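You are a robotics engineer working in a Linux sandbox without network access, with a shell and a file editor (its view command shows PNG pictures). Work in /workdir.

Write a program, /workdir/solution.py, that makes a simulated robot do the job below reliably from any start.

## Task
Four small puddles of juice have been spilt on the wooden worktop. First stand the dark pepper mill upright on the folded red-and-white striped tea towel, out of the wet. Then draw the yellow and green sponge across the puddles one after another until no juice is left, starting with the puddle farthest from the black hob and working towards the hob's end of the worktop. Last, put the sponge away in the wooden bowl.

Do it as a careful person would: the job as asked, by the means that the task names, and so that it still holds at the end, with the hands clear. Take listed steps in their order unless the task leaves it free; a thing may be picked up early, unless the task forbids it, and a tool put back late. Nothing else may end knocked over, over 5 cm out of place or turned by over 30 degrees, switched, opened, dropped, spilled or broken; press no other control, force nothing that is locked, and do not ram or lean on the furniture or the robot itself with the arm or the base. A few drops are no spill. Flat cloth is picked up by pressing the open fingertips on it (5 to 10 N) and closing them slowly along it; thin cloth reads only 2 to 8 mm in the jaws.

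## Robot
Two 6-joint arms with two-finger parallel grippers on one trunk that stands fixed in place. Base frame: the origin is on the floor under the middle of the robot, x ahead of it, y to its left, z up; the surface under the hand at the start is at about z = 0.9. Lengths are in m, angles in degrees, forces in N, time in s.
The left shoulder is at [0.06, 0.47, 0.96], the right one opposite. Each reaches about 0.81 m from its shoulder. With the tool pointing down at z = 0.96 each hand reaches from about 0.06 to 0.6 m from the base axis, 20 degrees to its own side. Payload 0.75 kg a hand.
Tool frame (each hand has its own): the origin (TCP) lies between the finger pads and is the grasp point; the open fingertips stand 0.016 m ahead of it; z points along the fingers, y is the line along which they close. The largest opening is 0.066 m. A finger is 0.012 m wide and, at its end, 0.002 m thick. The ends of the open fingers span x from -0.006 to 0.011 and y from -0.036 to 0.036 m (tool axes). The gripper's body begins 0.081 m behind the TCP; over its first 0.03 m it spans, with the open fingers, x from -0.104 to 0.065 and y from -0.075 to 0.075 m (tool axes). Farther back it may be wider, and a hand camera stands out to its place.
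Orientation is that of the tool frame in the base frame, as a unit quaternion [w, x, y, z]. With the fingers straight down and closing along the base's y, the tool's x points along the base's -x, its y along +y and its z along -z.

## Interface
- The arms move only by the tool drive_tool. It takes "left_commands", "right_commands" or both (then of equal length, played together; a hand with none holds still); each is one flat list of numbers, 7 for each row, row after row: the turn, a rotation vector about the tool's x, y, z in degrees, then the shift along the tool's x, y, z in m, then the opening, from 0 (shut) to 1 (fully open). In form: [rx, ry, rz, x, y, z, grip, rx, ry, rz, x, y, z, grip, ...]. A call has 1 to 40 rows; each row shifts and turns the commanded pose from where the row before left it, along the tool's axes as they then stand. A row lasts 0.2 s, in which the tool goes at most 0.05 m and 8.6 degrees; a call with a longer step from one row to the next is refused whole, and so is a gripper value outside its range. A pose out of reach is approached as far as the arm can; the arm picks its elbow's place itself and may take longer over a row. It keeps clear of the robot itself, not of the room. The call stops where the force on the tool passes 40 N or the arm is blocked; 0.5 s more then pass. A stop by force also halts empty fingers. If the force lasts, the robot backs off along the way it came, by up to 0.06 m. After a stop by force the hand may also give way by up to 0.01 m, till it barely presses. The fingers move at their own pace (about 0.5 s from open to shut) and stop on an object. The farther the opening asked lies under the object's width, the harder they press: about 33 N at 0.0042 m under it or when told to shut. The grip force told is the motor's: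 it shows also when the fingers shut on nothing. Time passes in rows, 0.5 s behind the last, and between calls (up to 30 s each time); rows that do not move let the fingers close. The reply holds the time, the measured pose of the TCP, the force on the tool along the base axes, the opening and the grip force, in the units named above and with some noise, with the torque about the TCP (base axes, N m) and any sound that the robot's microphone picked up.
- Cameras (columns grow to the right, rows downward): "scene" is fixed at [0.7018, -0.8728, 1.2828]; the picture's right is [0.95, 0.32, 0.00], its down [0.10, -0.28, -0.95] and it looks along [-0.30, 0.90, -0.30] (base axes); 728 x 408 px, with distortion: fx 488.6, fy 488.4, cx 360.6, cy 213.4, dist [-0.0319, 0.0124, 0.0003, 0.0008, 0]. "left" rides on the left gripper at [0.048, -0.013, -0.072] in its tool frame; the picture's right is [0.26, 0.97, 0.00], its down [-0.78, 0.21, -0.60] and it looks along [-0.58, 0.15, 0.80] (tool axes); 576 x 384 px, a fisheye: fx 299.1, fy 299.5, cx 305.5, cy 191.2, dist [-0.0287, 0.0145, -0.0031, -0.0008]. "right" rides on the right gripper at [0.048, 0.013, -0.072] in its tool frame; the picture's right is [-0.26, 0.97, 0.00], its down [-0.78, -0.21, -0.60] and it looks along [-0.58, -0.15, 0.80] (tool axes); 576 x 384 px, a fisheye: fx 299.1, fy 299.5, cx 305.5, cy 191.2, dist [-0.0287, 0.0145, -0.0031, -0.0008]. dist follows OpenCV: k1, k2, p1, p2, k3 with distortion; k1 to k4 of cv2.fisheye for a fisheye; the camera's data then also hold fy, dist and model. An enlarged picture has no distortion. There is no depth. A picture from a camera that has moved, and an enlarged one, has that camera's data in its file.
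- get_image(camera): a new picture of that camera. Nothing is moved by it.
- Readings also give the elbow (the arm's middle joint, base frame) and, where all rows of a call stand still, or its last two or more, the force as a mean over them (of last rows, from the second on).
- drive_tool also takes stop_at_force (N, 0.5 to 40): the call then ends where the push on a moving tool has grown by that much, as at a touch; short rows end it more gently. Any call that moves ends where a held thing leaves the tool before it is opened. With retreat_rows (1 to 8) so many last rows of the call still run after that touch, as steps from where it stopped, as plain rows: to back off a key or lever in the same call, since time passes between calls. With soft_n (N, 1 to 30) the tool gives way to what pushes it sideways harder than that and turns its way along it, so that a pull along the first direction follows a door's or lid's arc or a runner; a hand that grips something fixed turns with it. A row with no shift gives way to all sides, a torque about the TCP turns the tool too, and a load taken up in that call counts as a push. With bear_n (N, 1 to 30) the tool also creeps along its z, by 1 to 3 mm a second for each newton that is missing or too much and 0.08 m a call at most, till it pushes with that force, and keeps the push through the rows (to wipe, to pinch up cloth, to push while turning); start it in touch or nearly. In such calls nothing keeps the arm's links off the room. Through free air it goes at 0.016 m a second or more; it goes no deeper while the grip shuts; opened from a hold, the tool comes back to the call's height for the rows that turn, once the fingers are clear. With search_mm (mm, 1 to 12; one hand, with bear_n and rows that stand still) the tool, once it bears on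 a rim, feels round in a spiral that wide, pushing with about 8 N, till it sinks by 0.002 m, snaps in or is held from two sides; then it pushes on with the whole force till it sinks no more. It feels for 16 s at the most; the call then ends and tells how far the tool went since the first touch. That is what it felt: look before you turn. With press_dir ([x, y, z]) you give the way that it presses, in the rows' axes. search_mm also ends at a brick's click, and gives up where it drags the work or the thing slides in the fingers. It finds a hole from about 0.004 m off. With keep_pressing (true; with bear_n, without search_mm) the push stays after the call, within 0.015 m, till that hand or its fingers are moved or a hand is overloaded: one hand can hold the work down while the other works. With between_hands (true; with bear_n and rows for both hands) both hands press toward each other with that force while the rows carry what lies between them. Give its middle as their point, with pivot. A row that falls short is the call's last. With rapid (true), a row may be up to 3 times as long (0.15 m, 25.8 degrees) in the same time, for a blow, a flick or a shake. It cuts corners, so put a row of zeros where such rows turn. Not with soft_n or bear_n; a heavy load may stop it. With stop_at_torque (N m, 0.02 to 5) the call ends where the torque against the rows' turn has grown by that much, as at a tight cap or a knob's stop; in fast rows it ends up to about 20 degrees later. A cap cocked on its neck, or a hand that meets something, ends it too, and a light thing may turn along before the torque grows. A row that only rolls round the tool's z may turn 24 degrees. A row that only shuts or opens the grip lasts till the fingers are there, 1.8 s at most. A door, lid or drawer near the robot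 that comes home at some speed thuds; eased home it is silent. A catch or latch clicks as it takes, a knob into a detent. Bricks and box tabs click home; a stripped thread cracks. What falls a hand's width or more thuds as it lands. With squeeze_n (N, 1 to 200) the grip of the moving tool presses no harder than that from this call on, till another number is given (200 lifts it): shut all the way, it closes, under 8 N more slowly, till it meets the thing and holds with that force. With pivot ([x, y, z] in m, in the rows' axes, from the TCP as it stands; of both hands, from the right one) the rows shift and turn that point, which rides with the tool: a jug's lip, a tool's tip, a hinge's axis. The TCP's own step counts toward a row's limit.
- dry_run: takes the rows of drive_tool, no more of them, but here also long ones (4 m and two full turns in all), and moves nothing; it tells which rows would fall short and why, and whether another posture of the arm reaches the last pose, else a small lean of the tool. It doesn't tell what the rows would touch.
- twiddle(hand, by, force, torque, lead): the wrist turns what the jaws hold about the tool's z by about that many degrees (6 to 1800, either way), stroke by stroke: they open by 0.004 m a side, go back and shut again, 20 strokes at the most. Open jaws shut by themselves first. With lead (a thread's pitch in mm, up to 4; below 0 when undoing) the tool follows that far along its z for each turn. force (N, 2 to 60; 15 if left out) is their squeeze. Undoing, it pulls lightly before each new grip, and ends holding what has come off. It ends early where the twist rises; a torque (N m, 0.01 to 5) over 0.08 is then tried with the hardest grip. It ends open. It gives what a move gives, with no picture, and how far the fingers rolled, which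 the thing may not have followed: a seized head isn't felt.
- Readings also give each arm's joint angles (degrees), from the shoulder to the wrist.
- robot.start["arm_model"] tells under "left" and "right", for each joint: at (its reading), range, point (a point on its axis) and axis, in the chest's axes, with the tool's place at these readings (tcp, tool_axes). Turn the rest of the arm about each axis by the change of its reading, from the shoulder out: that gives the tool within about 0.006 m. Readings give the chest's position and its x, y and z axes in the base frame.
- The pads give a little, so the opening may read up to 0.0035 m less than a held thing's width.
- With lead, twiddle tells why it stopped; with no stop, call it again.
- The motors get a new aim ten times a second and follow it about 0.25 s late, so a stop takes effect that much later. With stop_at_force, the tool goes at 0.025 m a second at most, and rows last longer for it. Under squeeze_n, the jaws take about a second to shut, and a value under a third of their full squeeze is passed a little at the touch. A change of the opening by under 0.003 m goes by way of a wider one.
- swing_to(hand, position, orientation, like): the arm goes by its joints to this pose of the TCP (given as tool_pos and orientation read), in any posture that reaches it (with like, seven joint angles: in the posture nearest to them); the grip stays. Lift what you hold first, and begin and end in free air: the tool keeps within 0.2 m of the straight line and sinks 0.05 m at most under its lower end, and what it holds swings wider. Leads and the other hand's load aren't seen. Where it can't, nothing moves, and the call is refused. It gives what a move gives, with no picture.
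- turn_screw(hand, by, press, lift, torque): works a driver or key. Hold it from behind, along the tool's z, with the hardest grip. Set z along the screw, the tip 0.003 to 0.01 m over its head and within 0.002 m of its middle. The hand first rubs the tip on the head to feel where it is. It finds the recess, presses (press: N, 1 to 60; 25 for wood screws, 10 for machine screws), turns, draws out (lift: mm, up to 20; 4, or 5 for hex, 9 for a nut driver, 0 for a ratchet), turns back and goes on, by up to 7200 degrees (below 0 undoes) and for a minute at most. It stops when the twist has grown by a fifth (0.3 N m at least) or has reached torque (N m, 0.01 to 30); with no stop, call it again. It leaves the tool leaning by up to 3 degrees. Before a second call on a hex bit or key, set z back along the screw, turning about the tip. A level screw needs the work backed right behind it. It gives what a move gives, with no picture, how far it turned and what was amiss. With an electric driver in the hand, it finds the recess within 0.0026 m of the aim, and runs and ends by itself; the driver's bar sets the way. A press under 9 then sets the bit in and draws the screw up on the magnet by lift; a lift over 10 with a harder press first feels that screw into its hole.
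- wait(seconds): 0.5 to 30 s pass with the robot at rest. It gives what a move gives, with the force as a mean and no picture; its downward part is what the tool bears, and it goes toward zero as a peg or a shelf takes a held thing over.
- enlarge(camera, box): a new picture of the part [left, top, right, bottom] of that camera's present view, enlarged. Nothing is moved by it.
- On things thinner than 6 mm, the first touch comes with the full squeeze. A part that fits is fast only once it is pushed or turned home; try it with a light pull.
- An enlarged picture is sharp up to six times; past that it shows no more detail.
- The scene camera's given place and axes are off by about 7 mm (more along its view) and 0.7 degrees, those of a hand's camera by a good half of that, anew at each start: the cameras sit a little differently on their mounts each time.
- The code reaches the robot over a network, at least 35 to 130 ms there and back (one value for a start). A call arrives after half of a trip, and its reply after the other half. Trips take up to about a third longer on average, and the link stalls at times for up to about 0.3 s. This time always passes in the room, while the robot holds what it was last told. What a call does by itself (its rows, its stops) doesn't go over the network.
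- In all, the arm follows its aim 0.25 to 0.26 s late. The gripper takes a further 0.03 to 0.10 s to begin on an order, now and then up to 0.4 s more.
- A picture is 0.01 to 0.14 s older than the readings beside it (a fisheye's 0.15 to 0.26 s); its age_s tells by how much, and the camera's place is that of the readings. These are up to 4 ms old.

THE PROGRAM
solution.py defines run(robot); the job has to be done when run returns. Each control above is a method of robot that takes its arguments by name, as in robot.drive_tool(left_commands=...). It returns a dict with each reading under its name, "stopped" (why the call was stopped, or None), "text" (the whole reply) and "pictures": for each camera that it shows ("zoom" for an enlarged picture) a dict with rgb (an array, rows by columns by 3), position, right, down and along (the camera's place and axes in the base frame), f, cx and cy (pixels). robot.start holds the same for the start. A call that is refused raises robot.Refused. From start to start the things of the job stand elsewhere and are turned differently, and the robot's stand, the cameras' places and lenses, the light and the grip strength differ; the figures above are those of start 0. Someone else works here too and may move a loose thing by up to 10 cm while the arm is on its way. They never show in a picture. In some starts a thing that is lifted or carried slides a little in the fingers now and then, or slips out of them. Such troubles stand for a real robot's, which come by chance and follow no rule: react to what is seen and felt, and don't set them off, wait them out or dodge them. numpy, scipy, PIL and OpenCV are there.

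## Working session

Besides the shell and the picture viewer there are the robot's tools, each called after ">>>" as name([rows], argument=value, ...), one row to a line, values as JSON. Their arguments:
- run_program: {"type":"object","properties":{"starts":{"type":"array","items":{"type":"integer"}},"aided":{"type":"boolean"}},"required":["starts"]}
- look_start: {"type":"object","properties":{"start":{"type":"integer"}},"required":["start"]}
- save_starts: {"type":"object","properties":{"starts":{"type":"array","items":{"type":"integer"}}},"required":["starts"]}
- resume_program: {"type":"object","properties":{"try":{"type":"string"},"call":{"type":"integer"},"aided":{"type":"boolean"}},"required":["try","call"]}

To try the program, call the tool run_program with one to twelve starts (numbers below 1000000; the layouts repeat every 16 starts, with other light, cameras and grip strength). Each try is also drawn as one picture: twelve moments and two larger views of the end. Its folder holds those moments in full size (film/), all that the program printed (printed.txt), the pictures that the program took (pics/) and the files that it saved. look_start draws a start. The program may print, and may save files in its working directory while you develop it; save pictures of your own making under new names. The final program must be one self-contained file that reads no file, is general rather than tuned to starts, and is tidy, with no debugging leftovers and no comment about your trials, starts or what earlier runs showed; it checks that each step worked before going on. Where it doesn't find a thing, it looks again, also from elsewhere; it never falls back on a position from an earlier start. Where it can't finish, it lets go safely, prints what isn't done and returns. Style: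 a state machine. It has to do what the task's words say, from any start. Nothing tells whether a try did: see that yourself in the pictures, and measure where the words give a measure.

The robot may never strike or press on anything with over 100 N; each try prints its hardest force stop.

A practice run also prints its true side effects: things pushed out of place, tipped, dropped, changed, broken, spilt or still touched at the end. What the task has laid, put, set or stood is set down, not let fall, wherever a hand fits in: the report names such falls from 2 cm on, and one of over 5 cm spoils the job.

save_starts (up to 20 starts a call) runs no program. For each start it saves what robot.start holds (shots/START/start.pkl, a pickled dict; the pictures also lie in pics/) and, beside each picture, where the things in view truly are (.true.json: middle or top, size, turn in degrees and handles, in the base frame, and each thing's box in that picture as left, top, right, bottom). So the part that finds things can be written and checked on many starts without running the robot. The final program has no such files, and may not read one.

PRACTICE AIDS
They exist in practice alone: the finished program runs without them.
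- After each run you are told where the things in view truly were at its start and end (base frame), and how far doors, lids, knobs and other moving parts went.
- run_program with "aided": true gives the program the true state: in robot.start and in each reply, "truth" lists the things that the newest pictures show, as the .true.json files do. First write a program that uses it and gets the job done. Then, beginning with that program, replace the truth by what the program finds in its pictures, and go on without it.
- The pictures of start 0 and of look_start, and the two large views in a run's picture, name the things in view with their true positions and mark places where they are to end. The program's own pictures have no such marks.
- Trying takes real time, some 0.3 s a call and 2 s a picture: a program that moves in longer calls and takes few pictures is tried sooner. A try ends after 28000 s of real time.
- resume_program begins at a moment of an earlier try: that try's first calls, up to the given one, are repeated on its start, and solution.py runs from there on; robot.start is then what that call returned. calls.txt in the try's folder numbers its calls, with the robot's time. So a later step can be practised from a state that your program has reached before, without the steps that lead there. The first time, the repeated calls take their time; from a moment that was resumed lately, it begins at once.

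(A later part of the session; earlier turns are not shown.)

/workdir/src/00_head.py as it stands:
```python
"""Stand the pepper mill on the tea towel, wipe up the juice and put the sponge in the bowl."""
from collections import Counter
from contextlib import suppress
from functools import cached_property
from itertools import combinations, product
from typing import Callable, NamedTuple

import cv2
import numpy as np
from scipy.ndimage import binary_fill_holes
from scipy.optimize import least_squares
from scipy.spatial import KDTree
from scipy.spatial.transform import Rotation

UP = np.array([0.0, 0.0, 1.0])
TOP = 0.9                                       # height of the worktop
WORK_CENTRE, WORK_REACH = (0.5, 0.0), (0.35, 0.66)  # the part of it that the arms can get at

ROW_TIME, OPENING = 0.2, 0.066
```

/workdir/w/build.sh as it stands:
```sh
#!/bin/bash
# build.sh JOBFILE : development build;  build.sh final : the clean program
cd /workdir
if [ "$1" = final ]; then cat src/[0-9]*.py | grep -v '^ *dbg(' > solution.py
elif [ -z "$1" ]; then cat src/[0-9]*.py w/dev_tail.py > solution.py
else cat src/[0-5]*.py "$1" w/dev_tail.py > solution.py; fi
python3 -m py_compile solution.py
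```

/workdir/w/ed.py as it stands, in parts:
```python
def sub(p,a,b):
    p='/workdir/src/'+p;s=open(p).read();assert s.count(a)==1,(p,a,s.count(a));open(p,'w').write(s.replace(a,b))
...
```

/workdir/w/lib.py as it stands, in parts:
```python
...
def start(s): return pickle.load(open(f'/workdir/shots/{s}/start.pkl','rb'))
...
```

```bash
cd /workdir && cat src/50_find.py src/55_plan.py
```

```text
# ---------------------------------------------------------------- finding things

def ramp(value, low, high):
    return np.clip((value - low) / (high - low), 0, 1)


def darkness(view):
    red, green, _ = view.tones
    return ramp(np.maximum(red, green - 0.2), -0.5, -1.9)


def greenness(view):
    red, green, _ = view.tones
    return ramp(green - red, 0.3, 0.75)


def green_or_yellow(view):
    red, green, blue = view.tones
    return (green > red) & (2 * green - red - blue > 0.3) & ~view.blind


def brownness(view):
    red, green, blue = view.tones
    return ramp(red - blue, 0.12, 0.45) * ramp(green - red, 0.15, 0.0) * ramp(red, -1.0, -0.6)


def stripes(view):
    """Red, and what lies between it."""
    red, green, blue = view.tones
    redness = ramp(red - green, 0.3, 0.65) * ramp(red, -1.3, -0.9) * ramp(blue - green, -0.15, 0.1)
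    return cv2.morphologyEx(redness * ~view.blind, cv2.MORPH_CLOSE, disc(13))


def stack(*layers):
    """Corners of a convex body made of level rounded rectangles: (length, width, corner radius, height)."""
    arc = np.radians(np.arange(0, 360, 10) + 5)
    rim = np.stack([np.cos(arc), np.sin(arc)], -1)
    return np.concatenate([np.c_[np.sign(rim) * [a / 2 - r, b / 2 - r] + r * rim, np.full(len(arc), z)]
                           for a, b, r, z in layers])


def round_stack(*layers):
    return stack(*[(2 * r, 2 * r, r, z) for r, z in layers])


class Shape(NamedTuple):
    """A kind of thing: the room it takes, and the corners and colour of the part that is looked for."""
    name: str
    size: tuple         # length, width, corner radius, height
    corners: np.ndarray
    colour: Callable
    shaded: float = 0.0     # below this height its outline is lost in its shadow

    @property
    def height(self):
        return self.size[3]

    @property
    def round(self):
        return self.size[0] == 2 * self.size[2]


class Sighting(NamedTuple):
    shape: Shape
    p: np.ndarray       # the middle of its foot
    yaw: float          # the heading of its long axis
    quality: float = 0.0

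    @property
    def pose(self):
        return Pose(self.p, turn(np.radians(self.yaw) * UP))

    def beside(self, points):
        """How far points lie outside its footprint."""
        length, width, radius, _ = self.shape.size
        over = np.abs(self.pose.local(points)[..., :2]) - [length / 2 - radius, width / 2 - radius]
        return np.linalg.norm(np.maximum(over, 0), axis=-1) + np.minimum(over.max(-1), 0) - radius

    def envelope(self, margin):
        length, width, radius, height = self.shape.size
        return self.pose.place(stack(*[(length + 2 * margin, width + 2 * margin, radius + margin, z)
                                       for z in (0.0, height + margin)]))

    def clearance(self, points):
        return np.maximum(self.beside(points), points[..., 2] - self.p[2] - self.shape.height)


MILL = Shape("pepper mill", (0.06, 0.06, 0.03, 0.13),
             round_stack((0.0294, 0.0813), (0.0294, 0.127), (0.0275, 0.129)), darkness)
TOWEL = Shape("tea towel", (0.155, 0.155, 0.005, 0.017),
              stack((0.146, 0.146, 0.005, 0.006), (0.144, 0.144, 0.005, 0.014)), stripes)
SPONGE = Shape("sponge", (0.09, 0.06, 0.008, 0.032),
               stack((0.089, 0.059, 0.008, 0.026), (0.089, 0.059, 0.008, 0.032)), greenness)
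TUMBLED_SPONGES = [Shape("sponge", (length, width, 0.008, height),       # upside down, on its side, on its end
                         stack((length, width, 0.006, 0.002), (length, width, 0.006, height)), green_or_yellow)
                   for length, width, height in ((0.09, 0.06, 0.032), (0.09, 0.032, 0.06), (0.06, 0.032, 0.09))]
BOWL = Shape("bowl", (0.15, 0.15, 0.075, 0.062),
             round_stack((0.035, 0.0), (0.055, 0.015), (0.068, 0.038), (0.073, 0.061)), brownness, 0.05)


def outline(corners, eye, count=72):
    """Points evenly along a convex body's outline as seen from eye, and the outward normals there."""
    along = unit(corners.mean(0) - eye)
    right = unit(np.cross(along, UP + [1e-3, 0, 0]))
    seen = (corners - eye) @ np.array([right, np.cross(along, right), along]).T
    flat = seen[:, :2] / np.maximum(seen[:, 2:], 1e-3)
    hull = cv2.convexHull(flat.astype(np.float32), returnPoints=False).ravel()
    hull = np.append(hull, hull[0])
    length = np.append(0, np.cumsum(np.linalg.norm(np.diff(flat[hull], axis=0), axis=1)))
    marks = (np.arange(count) + 0.5) * length[-1] / count
    edge = np.searchsorted(length, marks) - 1
    a, b = corners[hull[edge]], corners[hull[edge + 1]]
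    points = a + (b - a) * ((marks - length[edge]) / (length[edge + 1] - length[edge]))[:, None]
    normals = unit(np.cross(b - a, points - eye))
    return points, normals * np.sign(((points - corners.mean(0)) * normals).sum(1))[:, None]


def edges_near(view, image, points, normals, reach):
    """How far out along each normal the image drops, whether it does so, and whether that can be seen."""
    offsets = np.linspace(-1.5 * reach, 1.5 * reach, 31)
    line = points[:, None] + offsets[:, None] * normals[:, None]
    profile = view.sample(image, line)
    drop = profile[:, :-4] - profile[:, 4:]
    peak = np.argmax(drop * (1 - 0.3 * (offsets[2:-2] / reach) ** 2), 1)[:, None]
    weight = np.maximum(drop, 0) ** 2 * (np.abs(np.arange(27) - peak) <= 4) + 1e-12
    found = profile[:, :12].max(1) - profile[:, -12:].min(1) > 0.25
    seen = view.sees(line)[:, 4:-4].all(1)
    return (weight @ offsets[2:-2]) / weight.sum(1), found & seen & (drop.max(1) > 0.08), seen


def fit_outline(guess, views, images):
    """Slide and turn a thing on its level till its outline lies on the pictures' edges."""
    shape = guess.shape
    for reach in np.geomspace(0.18 * shape.size[1] + 0.004, 0.004, 5).tolist() + [0.004]:
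        rows, fill, total = [], [], 0
        for view, image in zip(views, images):
            corners = guess.pose.place(shape.corners)
            pixel = np.linalg.norm(corners.mean(0) - view.pose.p) / view.focal[0]
            points, normals = outline(corners, view.pose.p)
            shift, found, seen = edges_near(view, image, points, normals, max(reach, 3 * pixel))
            seen &= points[:, 2] - guess.p[2] > shape.shaded
            swing = (np.cross(UP, points - guess.p) * normals).sum(1) * (not shape.round)
            rows.append(np.c_[normals[:, :2], swing, shift][found & seen] / (0.0006 + pixel))
            fill += list(view.sample(image, (0.7 * points + 0.3 * corners.mean(0))[None])[0, seen])
            total += seen.sum()
        rows = np.concatenate(rows)
        if len(rows) < 15:
            return guess._replace(quality=0.0)
        step = np.zeros(3)
        for softness in (400 * reach, 200 * reach, 150 * reach):
            weight = 1 / (1 + ((rows[:, 3] - rows[:, :3] @ step) / softness) ** 2)
            normal = rows[:, :3].T * weight @ rows[:, :3] + np.diag([100.0, 100.0, 0.3]) ** 2
            step = np.linalg.solve(normal, rows[:, :3].T * weight @ rows[:, 3])
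        matched = (np.abs(rows[:, 3] - rows[:, :3] @ step) < 1.5).sum()
        guess = Sighting(shape, guess.p + [step[0], step[1], 0], guess.yaw + np.degrees(step[2]),
                         float(matched / max(total, 40) * np.mean(fill)))
    return guess


def within_reach(points):
    return np.all(np.abs(points[..., :2] - WORK_CENTRE) < WORK_REACH, -1)


def find(shape, views, centre=WORK_CENTRE, reach=WORK_REACH, base=TOP):
    """The best place for a thing of this shape on the level base, or None. Right at centre a faint match will do."""
    images = [shape.colour(view) for view in views]
    grid = plane(centre, reach, 0.006, base)
    middle = shape.corners.mean(0)
    radius = np.abs(shape.corners[:, 1]).max()
    core = [middle + 0.6 * radius * level(angle) for angle in range(0, 360, 60)]
    ring = [middle + 1.9 * radius * level(angle) for angle in range(0, 360, 45)]
    score, seen = np.zeros(grid.shape[:2]), np.zeros(grid.shape[:2])
    for view, image in zip(views, images):
        layers = np.dstack([image * ~view.blind, ~view.blind])
        inside, outside = (np.mean([view.sample(layers, grid + p) for p in part], 0) for part in (core, ring))
        score += inside[..., 0] - 0.6 * outside[..., 0] * inside[..., 1]
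        seen += inside[..., 1]
    score /= seen + 0.4
    peaks = (score >= cv2.dilate(score, disc(4))) & (score > 0.15) & within_reach(grid)
    places = [at_height(centre, base), *grid[peaks][np.argsort(-score[peaks])][:5]]
    fits = [fit_outline(Sighting(shape, place, yaw), views, images)
            for place in places for yaw in ((0,) if shape.round else range(0, 180, 36))]
    best = max(fits, key=lambda fit: fit.quality)
    fits += [fit_outline(best._replace(p=best.p + 0.008 * level(angle)), views, images) for angle in range(0, 360, 90)]
    best = max(fits, key=lambda fit: fit.quality)
    dbg("find", shape.name, len(views), best.p.round(4), round(best.yaw), round(best.quality, 2))
    return best if within_reach(best.p) and best.quality >= (0.22 if span(best.p, centre) < 0.01 else 0.35) else None


def mill_drop(view, mill):
    """How far a held mill hangs under its supposed place, by the edge between its black head and the bright band."""
    facing, heights = heading_of(view.pose.p - mill.p), np.arange(0.01, 0.11, 0.001)
    side = [MILL.corners[:, 0].max() * level(facing + angle) for angle in range(-24, 25, 6)]
    light = np.median(view.sample(np.log(view.red), mill.p + heights[:, None, None] * UP + side), 1)
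    contrast = [light[i - 6:i - 1].min() - light[i + 2:i + 16].max() for i in range(6, len(light) - 16)]
    dbg("band", max(contrast), MILL.corners[0, 2] - heights[6 + np.argmax(contrast)])
    return MILL.corners[0, 2] - heights[6 + np.argmax(contrast)] if max(contrast) > 0.6 else 0.0


def sponge_stayed(views, near):
    """Whether between two pictures the sponge has kept its place near this point, and not ridden with the camera."""
    def overlap(first, second):
        return (np.sum(first & second) + 40) / (np.sum(first | second) + 40)

    def on_level(height):
        grid = plane(near, 0.07, 0.002, near[2] + height)
        seen = views[0].sees(grid) & views[1].sees(grid)
        return overlap(*(seen & (view.sample(greenness(view), grid) > 0.5) for view in views))

    in_picture = overlap(*(np.any(blobs(shrunk(green_or_yellow(view), 2), 1)[:1], 0) for view in views))
    dbg("overlap", max(map(on_level, np.arange(-0.006, 0.04, 0.006))), in_picture)
    return in_picture < 0.7 and max(map(on_level, np.arange(-0.006, 0.04, 0.006))) > 0.85


def standing_out(view, weights, least, grid, step):
    """Where on a level grid this mix of the tones exceeds that of the wood around, and where wood is seen."""
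    red, green, blue = view.tones
    plain = ~view.blind & (red > -0.45) & (np.abs(green - red) < 0.3) & (blue - red < 0.35)
    tint, seen = cv2.split(view.sample(np.dstack([np.dstack(view.tones) @ weights, shrunk(plain, 2)]), grid))
    seen = seen > 0.99
    if not seen.any():
        return seen, seen
    tint = np.where(seen, tint - np.median(tint[seen]), 0)
    around = cv2.medianBlur(np.clip(128 + 200 * tint, 0, 255).astype(np.uint8), 2 * int(0.045 / step) + 1)
    return binary_fill_holes(seen & (tint - (around - 128.0) / 200 > least)), seen


def find_puddles(views, things):
    """The points of each puddle, the plainest first. Views agree on it, and dry wood lies all round it."""
    step = 0.002
    grid = plane(WORK_CENTRE, WORK_REACH, step, TOP)
    yellower = (-0.8, 1.8, -1.0), 0.085
    wet, plain, seen = np.sum([(*standing_out(view, *yellower, grid, step), view.sees(grid)) for view in views], 0)
    agreed = binary_fill_holes(shrunk(grown((wet >= 2) & (wet >= 0.25 * plain), 2), 2))
    found = []
    for part in blobs(grown(shrunk(agreed, 3), 5) & agreed, 0.0005 / step ** 2):
        ring = grown(part, 9) & ~grown(part, 3)
        dry = (plain - wet)[ring].sum() / seen[ring].sum()
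        puddle = grid[part]
        if dry > 0.7 and np.ptp(puddle, axis=0).max() < 0.085 and all(
                thing.beside(puddle.mean(0)) > 0.02 for thing in things):
            found.append((dry * plain[part].sum() / seen[part].sum(), puddle))
    dbg("puddles", [(round(s, 2), p.mean(0)[:2].round(3).tolist(), len(p) * 4) for s, p in found])
    return [puddle for _, puddle in sorted(found, key=lambda entry: -entry[0])]


def juice_left(view, puddle):
    """The points about a puddle that are still wet, not merely damp; None if not all of it is in view."""
    step = 0.001
    grid = plane(puddle.mean(0), 0.08, step, TOP)
    distance = KDTree(puddle).query(grid)[0]
    duller = (-1.0, 0.3, -0.13), 0.07
    wet, seen = standing_out(view, *duller, grid, step)
    if seen[distance < 0.003].mean() < 0.95:
        return None
    parts = blobs(wet & (distance < 0.012), 8)
    return np.concatenate([grid[:0, 0]] + [grid[part] for part in parts if shrunk(part, 1).any()])


def find_hob(views):
    """The middle of the largest black patch between the worktop's two ends, or None."""
    grid = plane((0.9, 0.0), (0.6, 1.3), 0.01, TOP + 0.01)

    def layers(view):
        red, green, blue = view.tones
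        wood = (red > -0.45) & (np.abs(green - red) < 0.15) & (np.abs(blue - red) < 0.3)
        return cv2.split(view.sample(np.dstack([red < -0.7, wood, np.ones_like(wood)]) * ~view.blind[..., None], grid))

    dark, wood, seen = np.sum([layers(view) for view in views], 0)
    front = grid[:, 0, 0] < WORK_CENTRE[0] + 0.2
    wooden = (wood > 0.5 * seen)[front].mean(0, keepdims=True) > 0.45
    between_ends = np.any(blobs(shrunk(grown(wooden, 8), 10), 1)[:1], 0)
    black = blobs(shrunk((dark > 0.6 * seen) & (seen > 0.9) & between_ends, 4), 40)
    dbg("black", [(grid[part].mean(0)[:2].round(2).tolist(), int(part.sum())) for part in black])
    return grid[black[0]].mean(0) if black else None
# ---------------------------------------------------------------- choosing poses

MILL_GRIP_HEIGHT = 0.063    # on the jar, under the head that turns
SPONGE_GRIP_HEIGHT = 0.031
SPONGE_DROP = 0.021         # let go this high over its bed, it sinks out of the jaws that it all but fills
SPONGE_SQUEEZE = 9          # N, which does not wring it out
PRESSING_HEIGHT = 0.044     # the fingertips dent the sponge's top
SHOVING_GAP = 0.042
WORST_RISK = 1.15           # of a pose that is still tried


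def cheapest(options):
    return min(options, key=lambda option: option[0])


def bearing(arm, point):
    return heading_of(point - arm.chain.shoulder)


def vantage(arm, target, swing=0.0, distance=0.3, farthest=0.42):
    """A high pose on the arm's own side from which its camera sees the target between the fingers."""
    out = np.clip(span(target, arm.chain.shoulder) - distance, 0.24, farthest)
    point = at_height(arm.chain.shoulder + out * level(bearing(arm, target) + swing), TOP + 0.25)
    point[0] = max(point[0], 0.22)
    tilt = np.degrees(np.arctan2(span(point, target) + 0.07, 0.3)) - 26
    return arm.eased(Pose.aimed(point, heading_of(target - point), np.clip(tilt, 0, 35)))


def plan_mill_grip(arm, mill, things):
    def option(swing, tilt):
        heading = bearing(arm, mill.p) + swing
        pose = Pose.aimed(mill.p + MILL_GRIP_HEIGHT * UP - 0.001 * level(heading), heading, tilt)
        return max(arm.risk(pose, things), 0.6) + abs(swing) / 200 + tilt / 100, pose

    return cheapest(option(swing, tilt) for swing in range(-20, 21, 10) for tilt in (42, 48, 54))[1]


def plan_mill_place(arm, towel, things):
    """The pose of the held mill's foot on the towel."""
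    def option(swing):
        foot = Sighting(MILL, towel.p + TOWEL.height * UP, bearing(arm, towel.p) + swing).pose
        return max(arm.risk(arm.holding(foot), things), 0.6) + abs(swing) / 200, foot

    return cheapest(option(swing) for swing in range(-60, 61, 10))[1]


def sponge_grips(arm, sponge, wiping_reach):
    """Cost and pose of each way to hold the sponge across its width, given how far it has to be put out."""
    radial = bearing(arm, sponge.p)
    along = radial + wrapped(sponge.yaw - radial, 180)
    for tilt, offset in product((38, 46, 54), (0.008, 0.015, 0.022)):
        pose = Pose.aimed(sponge.p + SPONGE_GRIP_HEIGHT * UP - offset * level(along), along, tilt)
        outmost = at_height(arm.chain.shoulder + (wiping_reach - offset - 0.032) * level(0), pose.p[2])
        wiping = (arm.chain.stretch(Pose.aimed(outmost, 0, tilt)) - 0.53) / 0.058
        yield max(wiping, 0.3) + tilt / 100 + 8 * offset, pose


def plan_sponge_grip(arm, sponge, things, wiping_reach):
    """The risk of the best grip, and its pose."""
    def option(cost, pose):
        risk = arm.risk(pose, things)
        return cost + max(risk, 0.5), risk, pose

    return cheapest(option(*grip) for grip in sponge_grips(arm, sponge, wiping_reach))[1:]


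def plan_straddle(arm, grip, sponge, things):
    """The way down to a grip on the sponge, which is all but as wide as the open jaws.

    The hand rolls so that one fingertip gets down beside the sponge first. That one pushes the sponge
    along while the hand rolls back, which leaves all the play to the other as it passes the edge.
    """
    def option(side):
        tip, across = Pose(np.array([0.011, -side * OPENING / 2, 0.016]), np.eye(3)), side * grip.R[:, 1]
        way = [Pose(at_height((grip @ tip).p + nudge * across, sponge.p[2] + sponge.shape.height + height),
                    turn(np.radians(side * roll) * level(grip.heading)) @ grip.R) @ tip.inverse()
               for nudge, height, roll in ((-0.004, 0.01, 13), (-0.004, -0.005, 13),
                                           (0.0, -0.006, 11), (0.0058, -0.007, 0))]
        return (max(0.8 - 0.1 * side, *(arm.risk(pose, things) for pose in way)),
                way + [grip.shifted(0.004 * across)])

    return cheapest(option(side) for side in (1, -1))[1]


def plan_shove(arms, wiper, sponge, things, juice, wiping_reach):
    """How to drag and twist the sponge by its top to where the wiper can grip it: arm, first and last pose."""
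    def room(point):
        return np.array([thing.beside(point) for thing in things] + [span(point, spot) - 0.03 for spot in juice])

    goals, least = [], np.minimum(0.065, room(sponge.p) - 0.002)
    for shift in plane((0, 0), 0.09, 0.03, 0.0).reshape(-1, 3):
        if all(np.all(room(sponge.p + share * shift) > least) for share in np.linspace(0.25, 1, 4)):
            for swing in (-20, 0, 20):
                twist = wrapped(bearing(wiper, sponge.p + shift) + swing - sponge.yaw, 180)
                for part in (twist, twist / 2):
                    goal = sponge._replace(p=sponge.p + shift, yaw=sponge.yaw + part)
                    risk = wiper.risk(cheapest(sponge_grips(wiper, goal, wiping_reach))[1], things)
                    if np.linalg.norm(shift) > 0.01 or abs(part) > 10:
                        goals.append((max(risk, 0.5) + 3 * np.linalg.norm(shift) + abs(part) / 500, goal))
    options = []
    for arm, swing, tilt, offset in product(arms, range(-40, 41, 10), (50, 57, 64), (0.008, 0.018)):
        heading = bearing(arm, sponge.p) + swing
        first = Pose.aimed(sponge.p + PRESSING_HEIGHT * UP - offset * level(heading), heading, tilt)
        first_risk = arm.risk(first, things)
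        if first_risk < 1:
            hold = sponge.pose.inverse() @ first
            edge = sponge.beside(first.place([(0.008, y * SHOVING_GAP, 0.016) for y in (-0.5, 0.5)])).max()
            own = 70 * max(edge + 0.016, 0) + 5 * offset + tilt / 500 + 0.3 * (arm is not wiper)
            for cost, goal in sorted(goals, key=lambda entry: entry[0])[:40]:
                last = goal.pose @ hold
                risk = max(first_risk, *(arm.risk(first.toward(last, share), things) for share in (0.5, 1)))
                if risk < 1:
                    options.append((cost + own + 0.6 * max(risk, 0.5), arm, first, last))
    return cheapest(options)[1:] if options else None


def plan_stroke(arm, juice, later, things):
    """The ends of a sideways stroke that covers this juice and spares the later puddles."""
    middle = at_height(juice.mean(0), TOP)
    later = np.concatenate([juice[:0], *later])
    tool = arm.hold.inverse()

    def end(foot, heading, side):
        """The farthest place to one side that the sponge may go to."""
        for run in (0.055, 0.04, 0.025, 0.01, -0.005):
            sponge = Sighting(SPONGE, foot + side * run * level(heading + 90), heading)
            pose = sponge.pose @ tool
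            risk = arm.risk(pose, things)
            spared = sponge.beside(later).min(initial=1.0) > 0.004
            if spared and risk < max(1.0, arm.strain(pose) + 1e-6) and risk < WORST_RISK:
                break
        return run, risk + 0.5 * (not spared), pose

    def option(swing, back):
        heading = bearing(arm, middle) + swing
        foot = middle - back * level(heading)
        margin = SPONGE.size[0] / 2 - np.abs((juice - foot) @ level(heading)).max()
        (run_a, risk_a, a), (run_b, risk_b, b) = end(foot, heading, 1), end(foot, heading, -1)
        cost = (max(risk_a, risk_b, 0.5) + 40 * max(0.016 - margin, 0) - 4 * (run_a + run_b)
                + 20 * max(0.06 - run_a - run_b, 0) + abs(heading - arm.pose.heading) / 300)
        return (cost, a, b) if run_a >= run_b else (cost, b, a)

    return cheapest(option(swing, back) for swing in range(-50, 51, 10) for back in (0, 0.006, 0.012, 0.018))[1:]


def plan_withdrawal(arm, puddle, things):
    """Where to hold the sponge so that the other hand has a clear view of a puddle."""
    tool = arm.hold.inverse()

    def option(direction, swing):
        foot = puddle.mean(0) + 0.14 * level(direction) + 0.03 * UP
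        pose = Sighting(SPONGE, foot, bearing(arm, foot) + swing).pose @ tool
        return (max(arm.risk(pose, things), 0.6) + abs(direction + 120) / 200
                + abs(pose.heading - arm.pose.heading) / 100), pose

    return cheapest(option(direction, swing) for direction in range(-135, 46, 15) for swing in range(-40, 41, 10))[1]


def plan_release(arm, bowl):
    """The pose from which the sponge drops onto its bed in the bowl, with room under the open hand."""
    wall = np.linspace((0.055, 0.015), (0.073, 0.06), 12)
    held_tilt = arm.hold.inverse().tilt

    def option(swing, steeper):
        pose = Pose.aimed(bowl.p, bearing(arm, bowl.p) + swing, held_tilt - steeper)
        middle = (pose @ arm.hold).place(SPONGE.height / 2 * UP)
        pose = pose.shifted(bowl.p + (0.037 + SPONGE_DROP) * UP - middle)
        hand = pose.place(arm.HAND) - bowl.p - SPONGE_DROP / 2 * UP
        room = KDTree(wall).query(np.c_[np.hypot(hand[:, 0], hand[:, 1]), hand[:, 2]])[0].min()
        return max(arm.strain(pose), 0.6, (0.019 - room) / 0.011) + steeper / 60 + abs(swing) / 300, pose

    return cheapest(option(swing, steeper) for swing in range(-40, 41, 20) for steeper in range(0, 29, 4))[1]
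```

```bash
cd /workdir && cat src/60_job.py; cat w/dev_tail.py
```

```text
# ---------------------------------------------------------------- the job

class Job:
    """The state machine. Each state does one step, checks it and returns the next state."""

    SURVEY = [((0.26, 0.52, 1.17), 0, 8), ((0.30, 0.37, 1.16), 0, 3), ((0.38, 0.22, 1.13), -15, 12),
              ((0.38, 0.05, 1.08), -25, 24), ((0.33, -0.03, 1.08), -70, 35)]    # for the left hand
    PUDDLES = 4
    STROKES = 5         # over one puddle
    RETRIES = 7         # after one and the same setback
    PATIENCE = 24       # visits to one state

    def __init__(self, robot):
        self.robot = robot
        self.arms = self.left, self.right = Arm(robot, "left"), Arm(robot, "right")
        self.worktop = Worktop()
        self.scene_fix = None       # from the scene camera's given pose to its true one
        self.things = {}            # the last sighting of each, by name
        self.puddles = None         # those still to wipe, in their order
        self.remnant = None         # what a stroke has left of the first
        self.strokes = 0            # over it so far
        self.shoves = 0             # since the sponge was last gripped
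        self.juice_stayed = False
        self.plan = None
        self.mill_done = self.sponge_done = False
        self.visits, self.setbacks = Counter(), Counter()

    def run(self):
        state = self.choose
        while state:
            self.visits[state] += state != self.choose
            if self.visits[state] > self.PATIENCE or max(self.setbacks.values(), default=0) > self.RETRIES:
                state = self.give_up
            dbg("==", state.__name__)
            try:
                state = state()
            except (Setback, self.robot.Refused) as setback:
                if str(setback) not in self.setbacks:
                    print(f"{state.__name__}: {setback}")
                dbg("SETBACK", setback)
                self.setbacks[str(setback)] += 1
                state = None if state == self.give_up else self.recover
        self.report()

    def report(self):
        undone = [text for done, text in ((self.mill_done, "the pepper mill is not on the towel"),
                                          (self.puddles == [] and not self.juice_stayed, "not all juice is wiped up"),
                                          (self.sponge_done, "the sponge is not in the bowl")) if not done]
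        print("Not done: " + "; ".join(undone) + "." if undone else "Done.")

    # -- seeing

    def thing(self, shape):
        return self.things[shape.name]

    def obstacles(self, *but):
        skipped = [shape.name for shape in (*but, self.left.held, self.right.held) if shape]
        return [thing for name, thing in self.things.items() if name not in skipped]

    def level_at(self, point):
        return TOP + TOWEL.height * (self.thing(TOWEL).beside(point) < 0)

    def without_arms(self, view, arms):
        for arm in arms:
            points, radii = arm.body(arm.pose)
            view.hide(points, radii + 0.014)
        return view

    def hand_view(self, arm):
        return self.without_arms(arm.look(self.worktop), [other for other in self.arms if other is not arm])

    def scene_view(self):
        view = View(self.robot.get_image(camera="scene")["pictures"]["scene"])
        view.pose = self.scene_fix @ view.given
        return self.without_arms(view, self.arms)

    def close_up(self, camera, view, point, radius):
        """An enlarged picture of the worktop about a point, without the things in front of it."""
        zoom = View(self.robot.enlarge(camera=camera, box=view.box(point, radius))["pictures"]["zoom"])
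        zoom.pose = view.pose @ view.given.inverse() @ zoom.given
        for thing in self.obstacles() + [arm.carried() for arm in self.arms if arm.held]:
            zoom.cover(thing.envelope(0.006))
        return zoom

    def sight(self, shape, views, reach=0.16):
        """Find a thing near where it was last seen. Returns how far off it is, or None."""
        last = self.thing(shape)

        def search(form):
            found = find(form, views, last.p, reach, last.p[2])
            if found and shape is not TOWEL and self.level_at(found.p) != found.p[2]:
                found = find(form, views, found.p, 0.06, self.level_at(found.p))
            return found

        found = search(shape)
        if shape is SPONGE and not (found and found.quality > 0.6):
            for other in filter(None, map(search, TUMBLED_SPONGES)):
                if other.quality > (found.quality + 0.25 * (found.shape is SPONGE) if found else 0.45):
                    found = other
        if not found:
            return None
        twist = wrapped(found.yaw - last.yaw, 180)
        self.things[shape.name] = found._replace(yaw=last.yaw + twist)
        return span(found.p, last.p) + abs(twist) / 1000 * (shape is SPONGE)

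    def look_for(self, shape, *arms):
        """Find a thing afresh with these hands and the scene camera, if need be from other sides."""
        views = []
        for swing, reach in ((0, 0.16), (20, 0.25), (-20, 0.5)):
            for arm in arms:
                self.travel(arm, vantage(arm, self.thing(shape).p, swing * arm.side))
                views.append(self.hand_view(arm))
            shift = self.sight(shape, views + [self.scene_view()], reach)
            if shift is not None:
                return shift
        raise Setback(f"the {shape.name} is not to be seen")

    def seen_in_place(self, arm, shape, tolerance):
        """Look from where the hand is. Returns whether the thing still is where the plan has it."""
        shift = self.sight(shape, [self.hand_view(arm)])
        if shift is None or shift > tolerance:
            self.back_off(arm)
        if shift is None:
            self.look_for(shape, arm)
        return shift is not None and shift <= tolerance

    def mill_has_slid(self):
        arm = self.left
        drop = mill_drop(arm.snap(), arm.carried())
        if abs(drop) > 0.004:
            arm.hold = arm.pose.inverse() @ (arm.pose @ arm.hold).shifted(-drop * UP)
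        return drop > 0.004

    # -- moving

    def travel(self, arm, pose, speed=0.16):
        if max(np.divide(arm.true(arm.aim).apart(pose), (0.002, 1))) > 1:
            arm.move(*arm.route(pose, self.obstacles()), speed=speed, pause=2)

    def survey_pose(self, arm, index, shift=0.0):
        (x, y, z), heading, tilt = self.SURVEY[index]
        return Pose.aimed((x + shift, arm.side * y, z + shift), arm.side * heading, tilt)

    def park(self, arm):
        self.travel(arm, self.survey_pose(arm, 0), 0.2)

    def back_off(self, arm):
        """Draw the empty hand out along its fingers from what is between or under them."""
        pose = arm.true(arm.aim)
        if pose.p[2] < TOP + 0.13:
            arm.move(pose.shifted(-0.075 * pose.R[:, 2]), speed=0.06)

    def leave_sponge(self, release):
        """Open the jaws here, rise just clear and sway. The sponge has to stay put; else they work it loose."""
        arm = self.right
        bed = release.drawn_back(0, -SPONGE_DROP)
        low, clear = bed.drawn_back(0, 0.007), bed.drawn_back(0, 0.031)

        def swayed(side):
            arm.move(clear.shifted(0.004 * UP + 0.01 * side * bed.R[:, 1]), speed=0.04, pause=3)
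            return arm.snap()

        arm.move(release, speed=0.04, pause=1)
        if arm.held:
            self.things[SPONGE.name] = arm.carried()._replace(p=at_height(arm.carried().p, TOP))
        dbg(peek(self, arm, "sponge"))
        arm.let_go()
        for twist in (6, -6, 10, -10, 14, -14):
            arm.move(clear, speed=0.04)
            views = [swayed(1)]
            for side in (-1, 1):
                views.append(swayed(side))
                if sponge_stayed(views[-2:], bed.p):
                    return
            arm.move(clear, low, Pose.aimed(bed.p + 0.002 * UP, bed.heading + twist, bed.tilt), low, speed=0.04)
        sponge = self.thing(SPONGE)
        arm.take(sponge._replace(p=at_height(sponge.p, arm.pose.p[2] - SPONGE_GRIP_HEIGHT)), SPONGE_SQUEEZE, 0.01)
        raise Setback("the sponge sticks in the open fingers")

    def lay_sponge_back(self):
        """Lay the sponge down where it was taken from."""
        self.travel(self.right, self.plan.drawn_back(0.005, 0.03), 0.1)
        self.leave_sponge(self.plan.drawn_back(0, SPONGE_DROP))
        self.back_off(self.right)

    def over_bowl(self):
        return self.thing(BOWL).beside(self.right.carried().p) < -0.04

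    def wiping_reach(self):
        return max([span(puddle.mean(0), self.right.chain.shoulder) + 0.025 for puddle in self.puddles], default=0.6)

    # -- states

    def choose(self):
        if self.puddles is None:
            return self.survey
        if not self.mill_done:
            return self.carry_mill if self.left.held else self.approach_mill
        if self.sponge_done:
            return self.inspect
        if not self.right.held:
            return self.approach_sponge
        if self.puddles:
            return self.wipe
        return self.release_sponge if self.over_bowl() else self.carry_sponge

    def survey(self):
        """Look over the worktop with both hands, calibrate them on its grain and find everything."""
        shift = (0.0, -0.03, 0.02)[(self.visits[self.survey] - 1) % 3]
        for arm in self.arms:
            self.park(arm)
        scene, views = View(self.robot.get_image(camera="scene")["pictures"]["scene"]), {}
        for arm in self.arms:
            views[arm] = []
            for index in range(len(self.SURVEY)):
                arm.move(self.survey_pose(arm, index, shift), pause=2)
                views[arm].append(arm.snap())
            self.park(arm)
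        self.worktop = Worktop()
        if not calibrate(self.arms, self.worktop, views, [scene]):
            raise Setback("the pictures of the worktop do not fit together")
        self.scene_fix = scene.pose @ scene.given.inverse()
        views = views[self.left] + views[self.right]
        for shape in (MILL, TOWEL, SPONGE, BOWL):
            found = find(shape, views + [scene])
            if not found:
                raise Setback(f"the {shape.name} is not to be seen")
            self.things[shape.name] = found
        puddles, hob = find_puddles(views, self.obstacles())[:self.PUDDLES], find_hob(views)
        if len(puddles) < self.PUDDLES or hob is None:
            raise Setback("the puddles or the hob are not to be seen")
        self.puddles = sorted(puddles, key=lambda puddle: -span(puddle.mean(0), hob))
        return self.choose

    def approach_mill(self):
        self.park(self.right)
        self.plan = plan_mill_grip(self.left, self.thing(MILL), self.obstacles(MILL))
        self.travel(self.left, self.left.eased(self.plan.drawn_back(0.125, 0.085)))
        return self.grip_mill if self.seen_in_place(self.left, MILL, 0.015) else self.approach_mill

    def grip_mill(self):
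        arm = self.left

        def grip():
            return Pose(at_height(self.thing(MILL).p, self.plan.p[2]), self.plan.R)

        arm.move(grip().drawn_back(0.062, 0.025), speed=0.08, pause=2)
        if not self.seen_in_place(arm, MILL, 0.009 + 0.001 * self.visits[self.grip_mill]):
            return self.approach_mill
        arm.move(grip().drawn_back(0.042, 0.012), speed=0.05)
        arm.settle(grip().drawn_back(0.042, 0.012))
        arm.move(grip(), speed=0.04, pause=1)
        dbg("at", (arm.pose.p - grip().p) * 1000)
        if not arm.take(self.thing(MILL), 200, 0.15) or arm.gap < 0.05:
            arm.let_go()
            raise Setback("the grip missed the pepper mill")
        dbg(peek(self, arm, "pepper mill"))
        return self.carry_mill

    def carry_mill(self):
        """Take the mill over the towel in short steps, and make up for each slide in the fingers as it is seen."""
        arm = self.left
        self.plan = plan_mill_place(arm, self.thing(TOWEL), self.obstacles(TOWEL))
        last = self.plan.drawn_back(0, 0.024)
        first = Pose(at_height(arm.carried().p, last.p[2]), arm.carried().pose.R)
        for share in np.linspace(0, 1, int(span(first.p, last.p) / 0.025) + 2):
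            for _ in range(3):
                arm.move(arm.holding(first.toward(last, share)), speed=0.06)
                dbg(peek(self, arm, "pepper mill"))
                if not self.mill_has_slid():
                    break
        moved = self.look_for(TOWEL, self.right) > 0.02
        return self.carry_mill if self.mill_has_slid() or moved else self.place_mill

    def place_mill(self):
        arm = self.left
        if not arm.set_down(arm.holding(self.plan)):
            raise Setback("the pepper mill did not touch down")
        dbg(peek(self, arm, "pepper mill"))
        self.things[MILL.name] = Sighting(MILL, self.plan.p, 0.0)
        arm.let_go()
        arm.move(arm.true(arm.aim).drawn_back(0.05, 0.025), speed=0.05)
        arm.move(arm.eased(Pose.aimed(arm.pose.drawn_back(0.02, 0.1).p, arm.pose.heading, 25)), pause=2)
        return self.check_mill

    def check_mill(self):
        views = [self.hand_view(self.left), self.hand_view(self.right), self.scene_view()]
        self.sight(TOWEL, views)
        if self.sight(MILL, views) is None:
            self.look_for(MILL, *self.arms)
        self.mill_done = self.thing(TOWEL).beside(self.thing(MILL).p) < -0.04
        return self.choose

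    def approach_sponge(self):
        """Plan a grip, or a shove if the sponge lies badly for one, and look at it from near by."""
        sponge, things = self.thing(SPONGE), self.obstacles(SPONGE)
        risk, first = plan_sponge_grip(self.right, sponge, things, self.wiping_reach())
        arm, last = self.right, None
        if risk > min(0.9 + 0.08 * self.shoves, WORST_RISK):
            juice = [puddle.mean(0) for puddle in self.puddles]
            shove = plan_shove(self.arms, self.right, sponge, things, juice, self.wiping_reach())
            if not shove and risk > WORST_RISK:
                self.look_for(SPONGE, *self.arms)
                raise Setback("the sponge is out of reach")
            arm, first, last = shove or (arm, first, last)
        dbg("plan", risk, arm.name, first.p, first.heading, first.tilt, last and (last.p.round(3), last.heading))
        self.plan = arm, sponge.pose.inverse() @ first, last
        self.park(self.left if arm is self.right else self.right)
        self.travel(arm, arm.eased(Pose.aimed(at_height(first.drawn_back(0.08, 0).p, TOP + 0.135),
                                              first.heading, min(first.tilt, 38))))
        if not self.seen_in_place(arm, SPONGE, 0.012):
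            return self.approach_sponge
        return self.shove_sponge if last else self.grip_sponge

    def shove_sponge(self):
        arm, hold, last = self.plan
        arm.move((self.thing(SPONGE).pose @ hold).drawn_back(0.045, 0.04), speed=0.08, pause=2)
        if not self.seen_in_place(arm, SPONGE, 0.012):
            return self.approach_sponge
        first = self.thing(SPONGE).pose @ hold
        deeper = -0.0015 * min(self.shoves, 2) * UP
        self.shoves += 1
        arm.set_grip(SHOVING_GAP)
        arm.move(first.drawn_back(0, 0.018), first.shifted(deeper), last.shifted(deeper), last.drawn_back(0, 0.02),
                 speed=0.05)
        foot = last @ hold.inverse()
        self.things[SPONGE.name] = Sighting(SPONGE, at_height(foot.p, TOP), heading_of(foot.R[:, 0]))
        arm.let_go()
        arm.move(arm.eased(Pose.aimed(last.drawn_back(0.08, 0.09).p, last.heading, 38)), pause=2)
        if self.sight(SPONGE, [self.hand_view(arm)]) is None:
            self.look_for(SPONGE, arm)
        return self.approach_sponge

    def grip_sponge(self):
        arm, hold, _ = self.plan
        arm.move((self.thing(SPONGE).pose @ hold).drawn_back(0.045, 0.05), speed=0.08, pause=2)
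        if not self.seen_in_place(arm, SPONGE, 0.01):
            return self.approach_sponge
        way = plan_straddle(arm, self.thing(SPONGE).pose @ hold, self.thing(SPONGE), self.obstacles(SPONGE))
        grip = self.plan = way[-1]
        lags = []
        for pose in way:
            arm.move(pose, speed=0.03)
            lags.append(arm.pose.p[2] - pose.p[2])
        dbg("at", (lags[-1] - lags[1]) * 1000)
        if lags[-1] > lags[1] + min(0.003 + 0.0002 * self.visits[self.grip_sponge], 0.0045):
            self.leave_sponge(grip.drawn_back(0, SPONGE_DROP))
            raise Setback("a finger caught on the sponge's edge")
        if not arm.take(self.thing(SPONGE)._replace(p=(grip @ hold.inverse()).p), SPONGE_SQUEEZE, 0.01):
            raise Setback("the grip missed the sponge")
        gap = arm.gap
        arm.move(grip.drawn_back(0.005, 0.02), speed=0.04)
        dbg(peek(self, arm, "sponge"))
        self.shoves = 0
        return self.choose if arm.gap > gap - 0.008 else self.regrip_sponge

    def wipe(self):
        """Draw the sponge to and fro across the first puddle, then take it out of the way."""
        arm = self.right
        juice = self.puddles[0] if self.remnant is None else self.remnant
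        start, end = plan_stroke(arm, juice, self.puddles[1:], self.obstacles())
        press = -(0.007 if self.strokes % 2 else 0.004) * UP
        self.travel(arm, start.drawn_back(0.005, 0.022), 0.1)
        arm.move(start.shifted(press), end.shifted(press), speed=0.05)
        dbg("pressed", (arm.pose.p - end.p) * 1000, peek(self, arm, "sponge"))
        arm.move(start.shifted(press), start.drawn_back(0.005, 0.025), speed=0.05)
        self.strokes += 1
        self.travel(arm, plan_withdrawal(arm, self.puddles[0], self.obstacles()), 0.1)
        return self.check_puddle

    def check_puddle(self):
        puddle, remains = self.puddles[0], []
        middle = puddle.mean(0)
        for swing in (-8, 10, -20):
            self.travel(self.left, vantage(self.left, middle, swing, 0.23, 0.55))
            views = {"left": self.hand_view(self.left), "scene": self.scene_view()}
            remains = [juice_left(self.close_up(name, view, middle, 0.09), puddle) for name, view in views.items()]
            dbg("left", [None if part is None else len(part) for part in remains])
            remains = [part for part in remains if part is not None]
            if remains:
                break
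        self.remnant = max(remains, key=len, default=puddle)
        dry = len(self.remnant) <= 15 * (self.strokes - 1)
        if not dry and self.strokes < self.STROKES:
            return self.wipe if self.strokes % 2 else self.regrip_sponge
        self.juice_stayed |= not dry
        self.puddles, self.remnant, self.strokes = self.puddles[1:], None, 0
        return self.choose

    def regrip_sponge(self):
        self.lay_sponge_back()
        return self.approach_sponge

    def carry_sponge(self):
        """Wait in front of the bowl till it is seen to stay where it is, then lift the sponge over its rim."""
        arm = self.right
        self.look_for(BOWL, self.left)
        self.travel(arm, plan_release(arm, self.thing(BOWL)).drawn_back(0.15, 0), 0.1)
        if self.look_for(BOWL, self.left) > 0.012:
            return self.carry_sponge
        release = plan_release(arm, self.thing(BOWL))
        above = Pose(at_height(release.p, TOP + BOWL.height + 0.062), release.R)
        arm.move(above.drawn_back(0.14, 0), above, speed=0.08)
        return self.release_sponge

    def release_sponge(self):
        release = plan_release(self.right, self.thing(BOWL))
        dbg("release", release.p, release.heading, release.tilt, self.right.hold.inverse().tilt)
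        self.leave_sponge(release)
        self.right.move(release.drawn_back(0.02, 0.06), speed=0.06)
        return self.check_sponge

    def check_sponge(self):
        """With the right hand away, the left one or the scene camera has to see the sponge's colours in the bowl."""
        self.park(self.right)
        self.look_for(BOWL, self.left)
        bowl = self.thing(BOWL)
        grid = plane(bowl.p, 0.07, 0.002, TOP + 0.055)
        counts = [np.sum((view.sample(green_or_yellow(view), grid) > 0.5) & (bowl.beside(grid) < -0.005))
                  for view in (self.hand_view(self.left), self.scene_view())]
        dbg("green", "/".join(str(count * 4 // 100) for count in counts))
        self.sponge_done = max(counts) * 0.002 ** 2 > 0.3 * SPONGE.size[0] * SPONGE.size[1]
        if not self.sponge_done:
            self.look_for(SPONGE, *self.arms)
        return self.choose

    def inspect(self):
        """See that the pepper mill still stands on the towel."""
        self.travel(self.left, vantage(self.left, self.thing(MILL).p, -20))
        self.check_mill()
        return self.finish if self.mill_done else self.choose

    def finish(self):
        for arm in self.arms:
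            self.park(arm)

    def recover(self):
        """Free the hands that hold nothing, and find out where a lost thing has got to."""
        for arm in self.arms:
            if not (arm.held and arm.gripping):
                lost = arm.held
                if lost:
                    foot = (arm.pose @ arm.hold).p
                    self.things[lost.name] = self.thing(lost)._replace(p=at_height(foot, TOP))
                arm.let_go()
                self.back_off(arm)
                if lost and arm is self.right and not self.puddles:
                    return self.check_sponge
                if lost:
                    self.look_for(lost, arm)
        return self.choose

    def give_up(self):
        """Put down what is held and take the hands away."""
        with suppress(Setback):
            if self.right.held and not self.over_bowl():
                self.lay_sponge_back()
        with suppress(Setback):
            if self.left.held:
                foot = self.left.carried().p
                self.left.set_down(self.left.pose.shifted((self.level_at(foot) - foot[2]) * UP))
        for arm in self.arms:
            with suppress(Setback):
                arm.let_go()
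                self.back_off(arm)
                self.park(arm)


def run(robot):
    Job(robot).run()

# ---- development harness
import pickle as _pickle, time as _time, traceback as _tb
_LOG = []
_NOTES = []
def dbg(*a):
    _NOTES.append(f"[{sum(1 for _ in _LOG)}] " + " ".join(str(np.round(x, 4)) if isinstance(x, (np.ndarray, float)) else str(x) for x in a))
def _pack(r):
    r = dict(r)
    r["pictures"] = {k: dict(v, rgb=cv2.imencode(".png", v["rgb"])[1]) for k, v in r.get("pictures", {}).items()}
    return r
class _Spy:
    def __init__(self, robot):
        self._r = robot; self.start = robot.start; self.Refused = robot.Refused; self.truth = None
    def __getattr__(self, name):
        def call(**k):
            r = getattr(self._r, name)(**k)
            _LOG.append((name, k, _pack(r)))
            if r.get("truth"): self.truth = {t["name"]: t for t in r["truth"]}
            if r.get("stopped"): dbg("STOPPED", r["stopped"])
            return r
        return call
_run = run
def run(robot):
    t = _time.process_time()
    try:
        _run(_Spy(robot))
    except Exception:
        dbg(_tb.format_exc()); print("CRASH", _tb.format_exc()[-400:])
    dbg("cpu", _time.process_time() - t)
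    _pickle.dump(dict(start=_pack(robot.start), log=_LOG), open("log.pkl", "wb"))
    open("notes.txt", "w").write("\n".join(_NOTES) + "\n")
def peek(job, arm, name):
    if not job.robot.start.get("truth"): return ""
    job.robot.get_image(camera=arm.name)
    t = (job.robot.truth or {}).get(name)
    return t and {k: v for k, v in t.items() if k not in ("box", "name", "size")}, arm.pose.p.round(4), arm.gap, arm.squeeze
```

```bash
cd /workdir/w && cat > /tmp/p.py <<'EOF'
from ed import sub
sub('50_find.py', "np.arange(-0.006, 0.04, 0.006))) > 0.85", "np.arange(-0.006, 0.04, 0.006))) > 0.8")
EOF
cat ed.py; PYTHONPATH=. python3 /tmp/p.py; cd /workdir; printf '\n\n' >> src/50_find.py; tail -5 src/50_find.py | cat -A | cut -c1-80; grep -n "> 0.8$" src/50_find.py; w/build.sh final; wc solution.py; grep -n -i "dbg\|peek\|truth\|open(\|pickle\|start 0\|trial" solution.py; python3 -m pyflakes solution.py; python3 -m pycodestyle --max-line-length=120 solution.py; awk 'length>120' solution.py | wc -l
```

```text
def sub(p,a,b):
    p='/workdir/src/'+p;s=open(p).read();assert s.count(a)==1,(p,a,s.count(a));open(p,'w').write(s.replace(a,b))
def block(p,start,end,new):
    p='/workdir/src/'+p;s=open(p).read();a=s.index(start);b=s.index(end,a+1) if end else len(s);open(p,'w').write(s[:a]+new+s[b:])
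    black = blobs(shrunk((dark > 0.6 * seen) & (seen > 0.9) & between_ends, 4), 
    dbg("black", [(grid[part].mean(0)[:2].round(2).tolist(), int(part.sum())) fo
    return grid[black[0]].mean(0) if black else None$
$
$
212:    return in_picture < 0.7 and max(map(on_level, np.arange(-0.006, 0.04, 0.006))) > 0.8
 1630  9033 77927 solution.py
0
python3.13: No module named pyflakes
python3.13: No module named pycodestyle
```

```bash
cd /workdir && cat > w/lint.py <<'EOF'
import ast,re,sys,collections
s=open('/workdir/solution.py').read();t=ast.parse(s)
loads=collections.Counter()
for n in ast.walk(t):
    if isinstance(n,ast.Name) and isinstance(n.ctx,ast.Load): loads[n.id]+=1
    if isinstance(n,ast.Attribute) and isinstance(n.ctx,ast.Load): loads[n.attr]+=1
for n in ast.walk(t):
    if isinstance(n,(ast.FunctionDef,ast.ClassDef)) and not loads[n.name] and not n.name.startswith('__'): print('unused def',n.name)
    if isinstance(n,(ast.Import,ast.ImportFrom)):
        for a in n.names:
            if not loads[a.asname or a.name]: print('unused import',a.name)
    if isinstance(n,ast.Attribute) and isinstance(n.ctx,ast.Store) and not loads[n.attr]: print('unused attr',n.attr,n.lineno)
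    if isinstance(n,ast.Name) and isinstance(n.ctx,ast.Store) and not loads[n.id] and n.id!='_': print('unused name',n.id,n.lineno)
    if isinstance(n,ast.FunctionDef):
        used={m.id for m in ast.walk(n) if isinstance(m,ast.Name) and isinstance(m.ctx,ast.Load)}
        for m in ast.walk(n):
            if isinstance(m,ast.Name) and isinstance(m.ctx,ast.Store) and m.id not in used and m.id!='_': print('unused local',n.name,m.id)
        for a in n.args.args:
            if a.arg not in used and a.arg!='self': print('unused arg',n.name,a.arg)
print('blank runs',[m.start() for m in re.finditer(r'\n\n\n\n',s)], 'trailing ws',len(re.findall(r' +\n',s)))
EOF
python3 w/lint.py; grep -n "^# ---" -B3 -A2 solution.py | head -70
```

```text
blank runs [] trailing ws 0
18-
19-ROW_TIME, OPENING = 0.2, 0.066
20-
21:# ---------------------------------------------------------------- geometry
22-
23-def unit(v):
--
152-        return Pose(p, R)
153-
154-
155:# ---------------------------------------------------------------- pictures
156-
157-class View:
--
271-    return np.stack([x, y, np.full_like(x, z)], -1)
272-
273-
274:# ---------------------------------------------------------------- the worktop's grain as a map
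275-
276-class Worktop:
--
398-        return found
399-
400-
401:# ---------------------------------------------------------------- arms
402-
403-class Setback(Exception):
--
728-    return True
729-
730-
731:# ---------------------------------------------------------------- finding things
732-
733-def ramp(value, low, high):
--
1000-    return grid[black[0]].mean(0) if black else None
1001-
1002-
1003:# ---------------------------------------------------------------- choosing poses
1004-
1005-MILL_GRIP_HEIGHT = 0.063    # on the jar, under the head that turns
--
1172-        return max(arm.strain(pose), 0.6, (0.019 - room) / 0.011) + steeper / 60 + abs(swing) / 300, pose
1173-
1174-    return cheapest(option(swing, steeper) for swing in range(-40, 41, 20) for steeper in range(0, 29, 4))[1]
1175:# ---------------------------------------------------------------- the job
1176-
1177-class Job:
```

```bash
cd /workdir && printf '\n\n' >> src/55_plan.py && printf '\n' >> src/00_head.py && w/build.sh final && python3 w/lint.py && grep -n "^# ---" -B3 solution.py | grep -c '^[0-9]*-$' && cp solution.py w/final_v1.py && md5sum solution.py
```

```text
blank runs [] trailing ws 0
14
647a98598ddaf6c611c4e44f04e5609a  solution.py
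```

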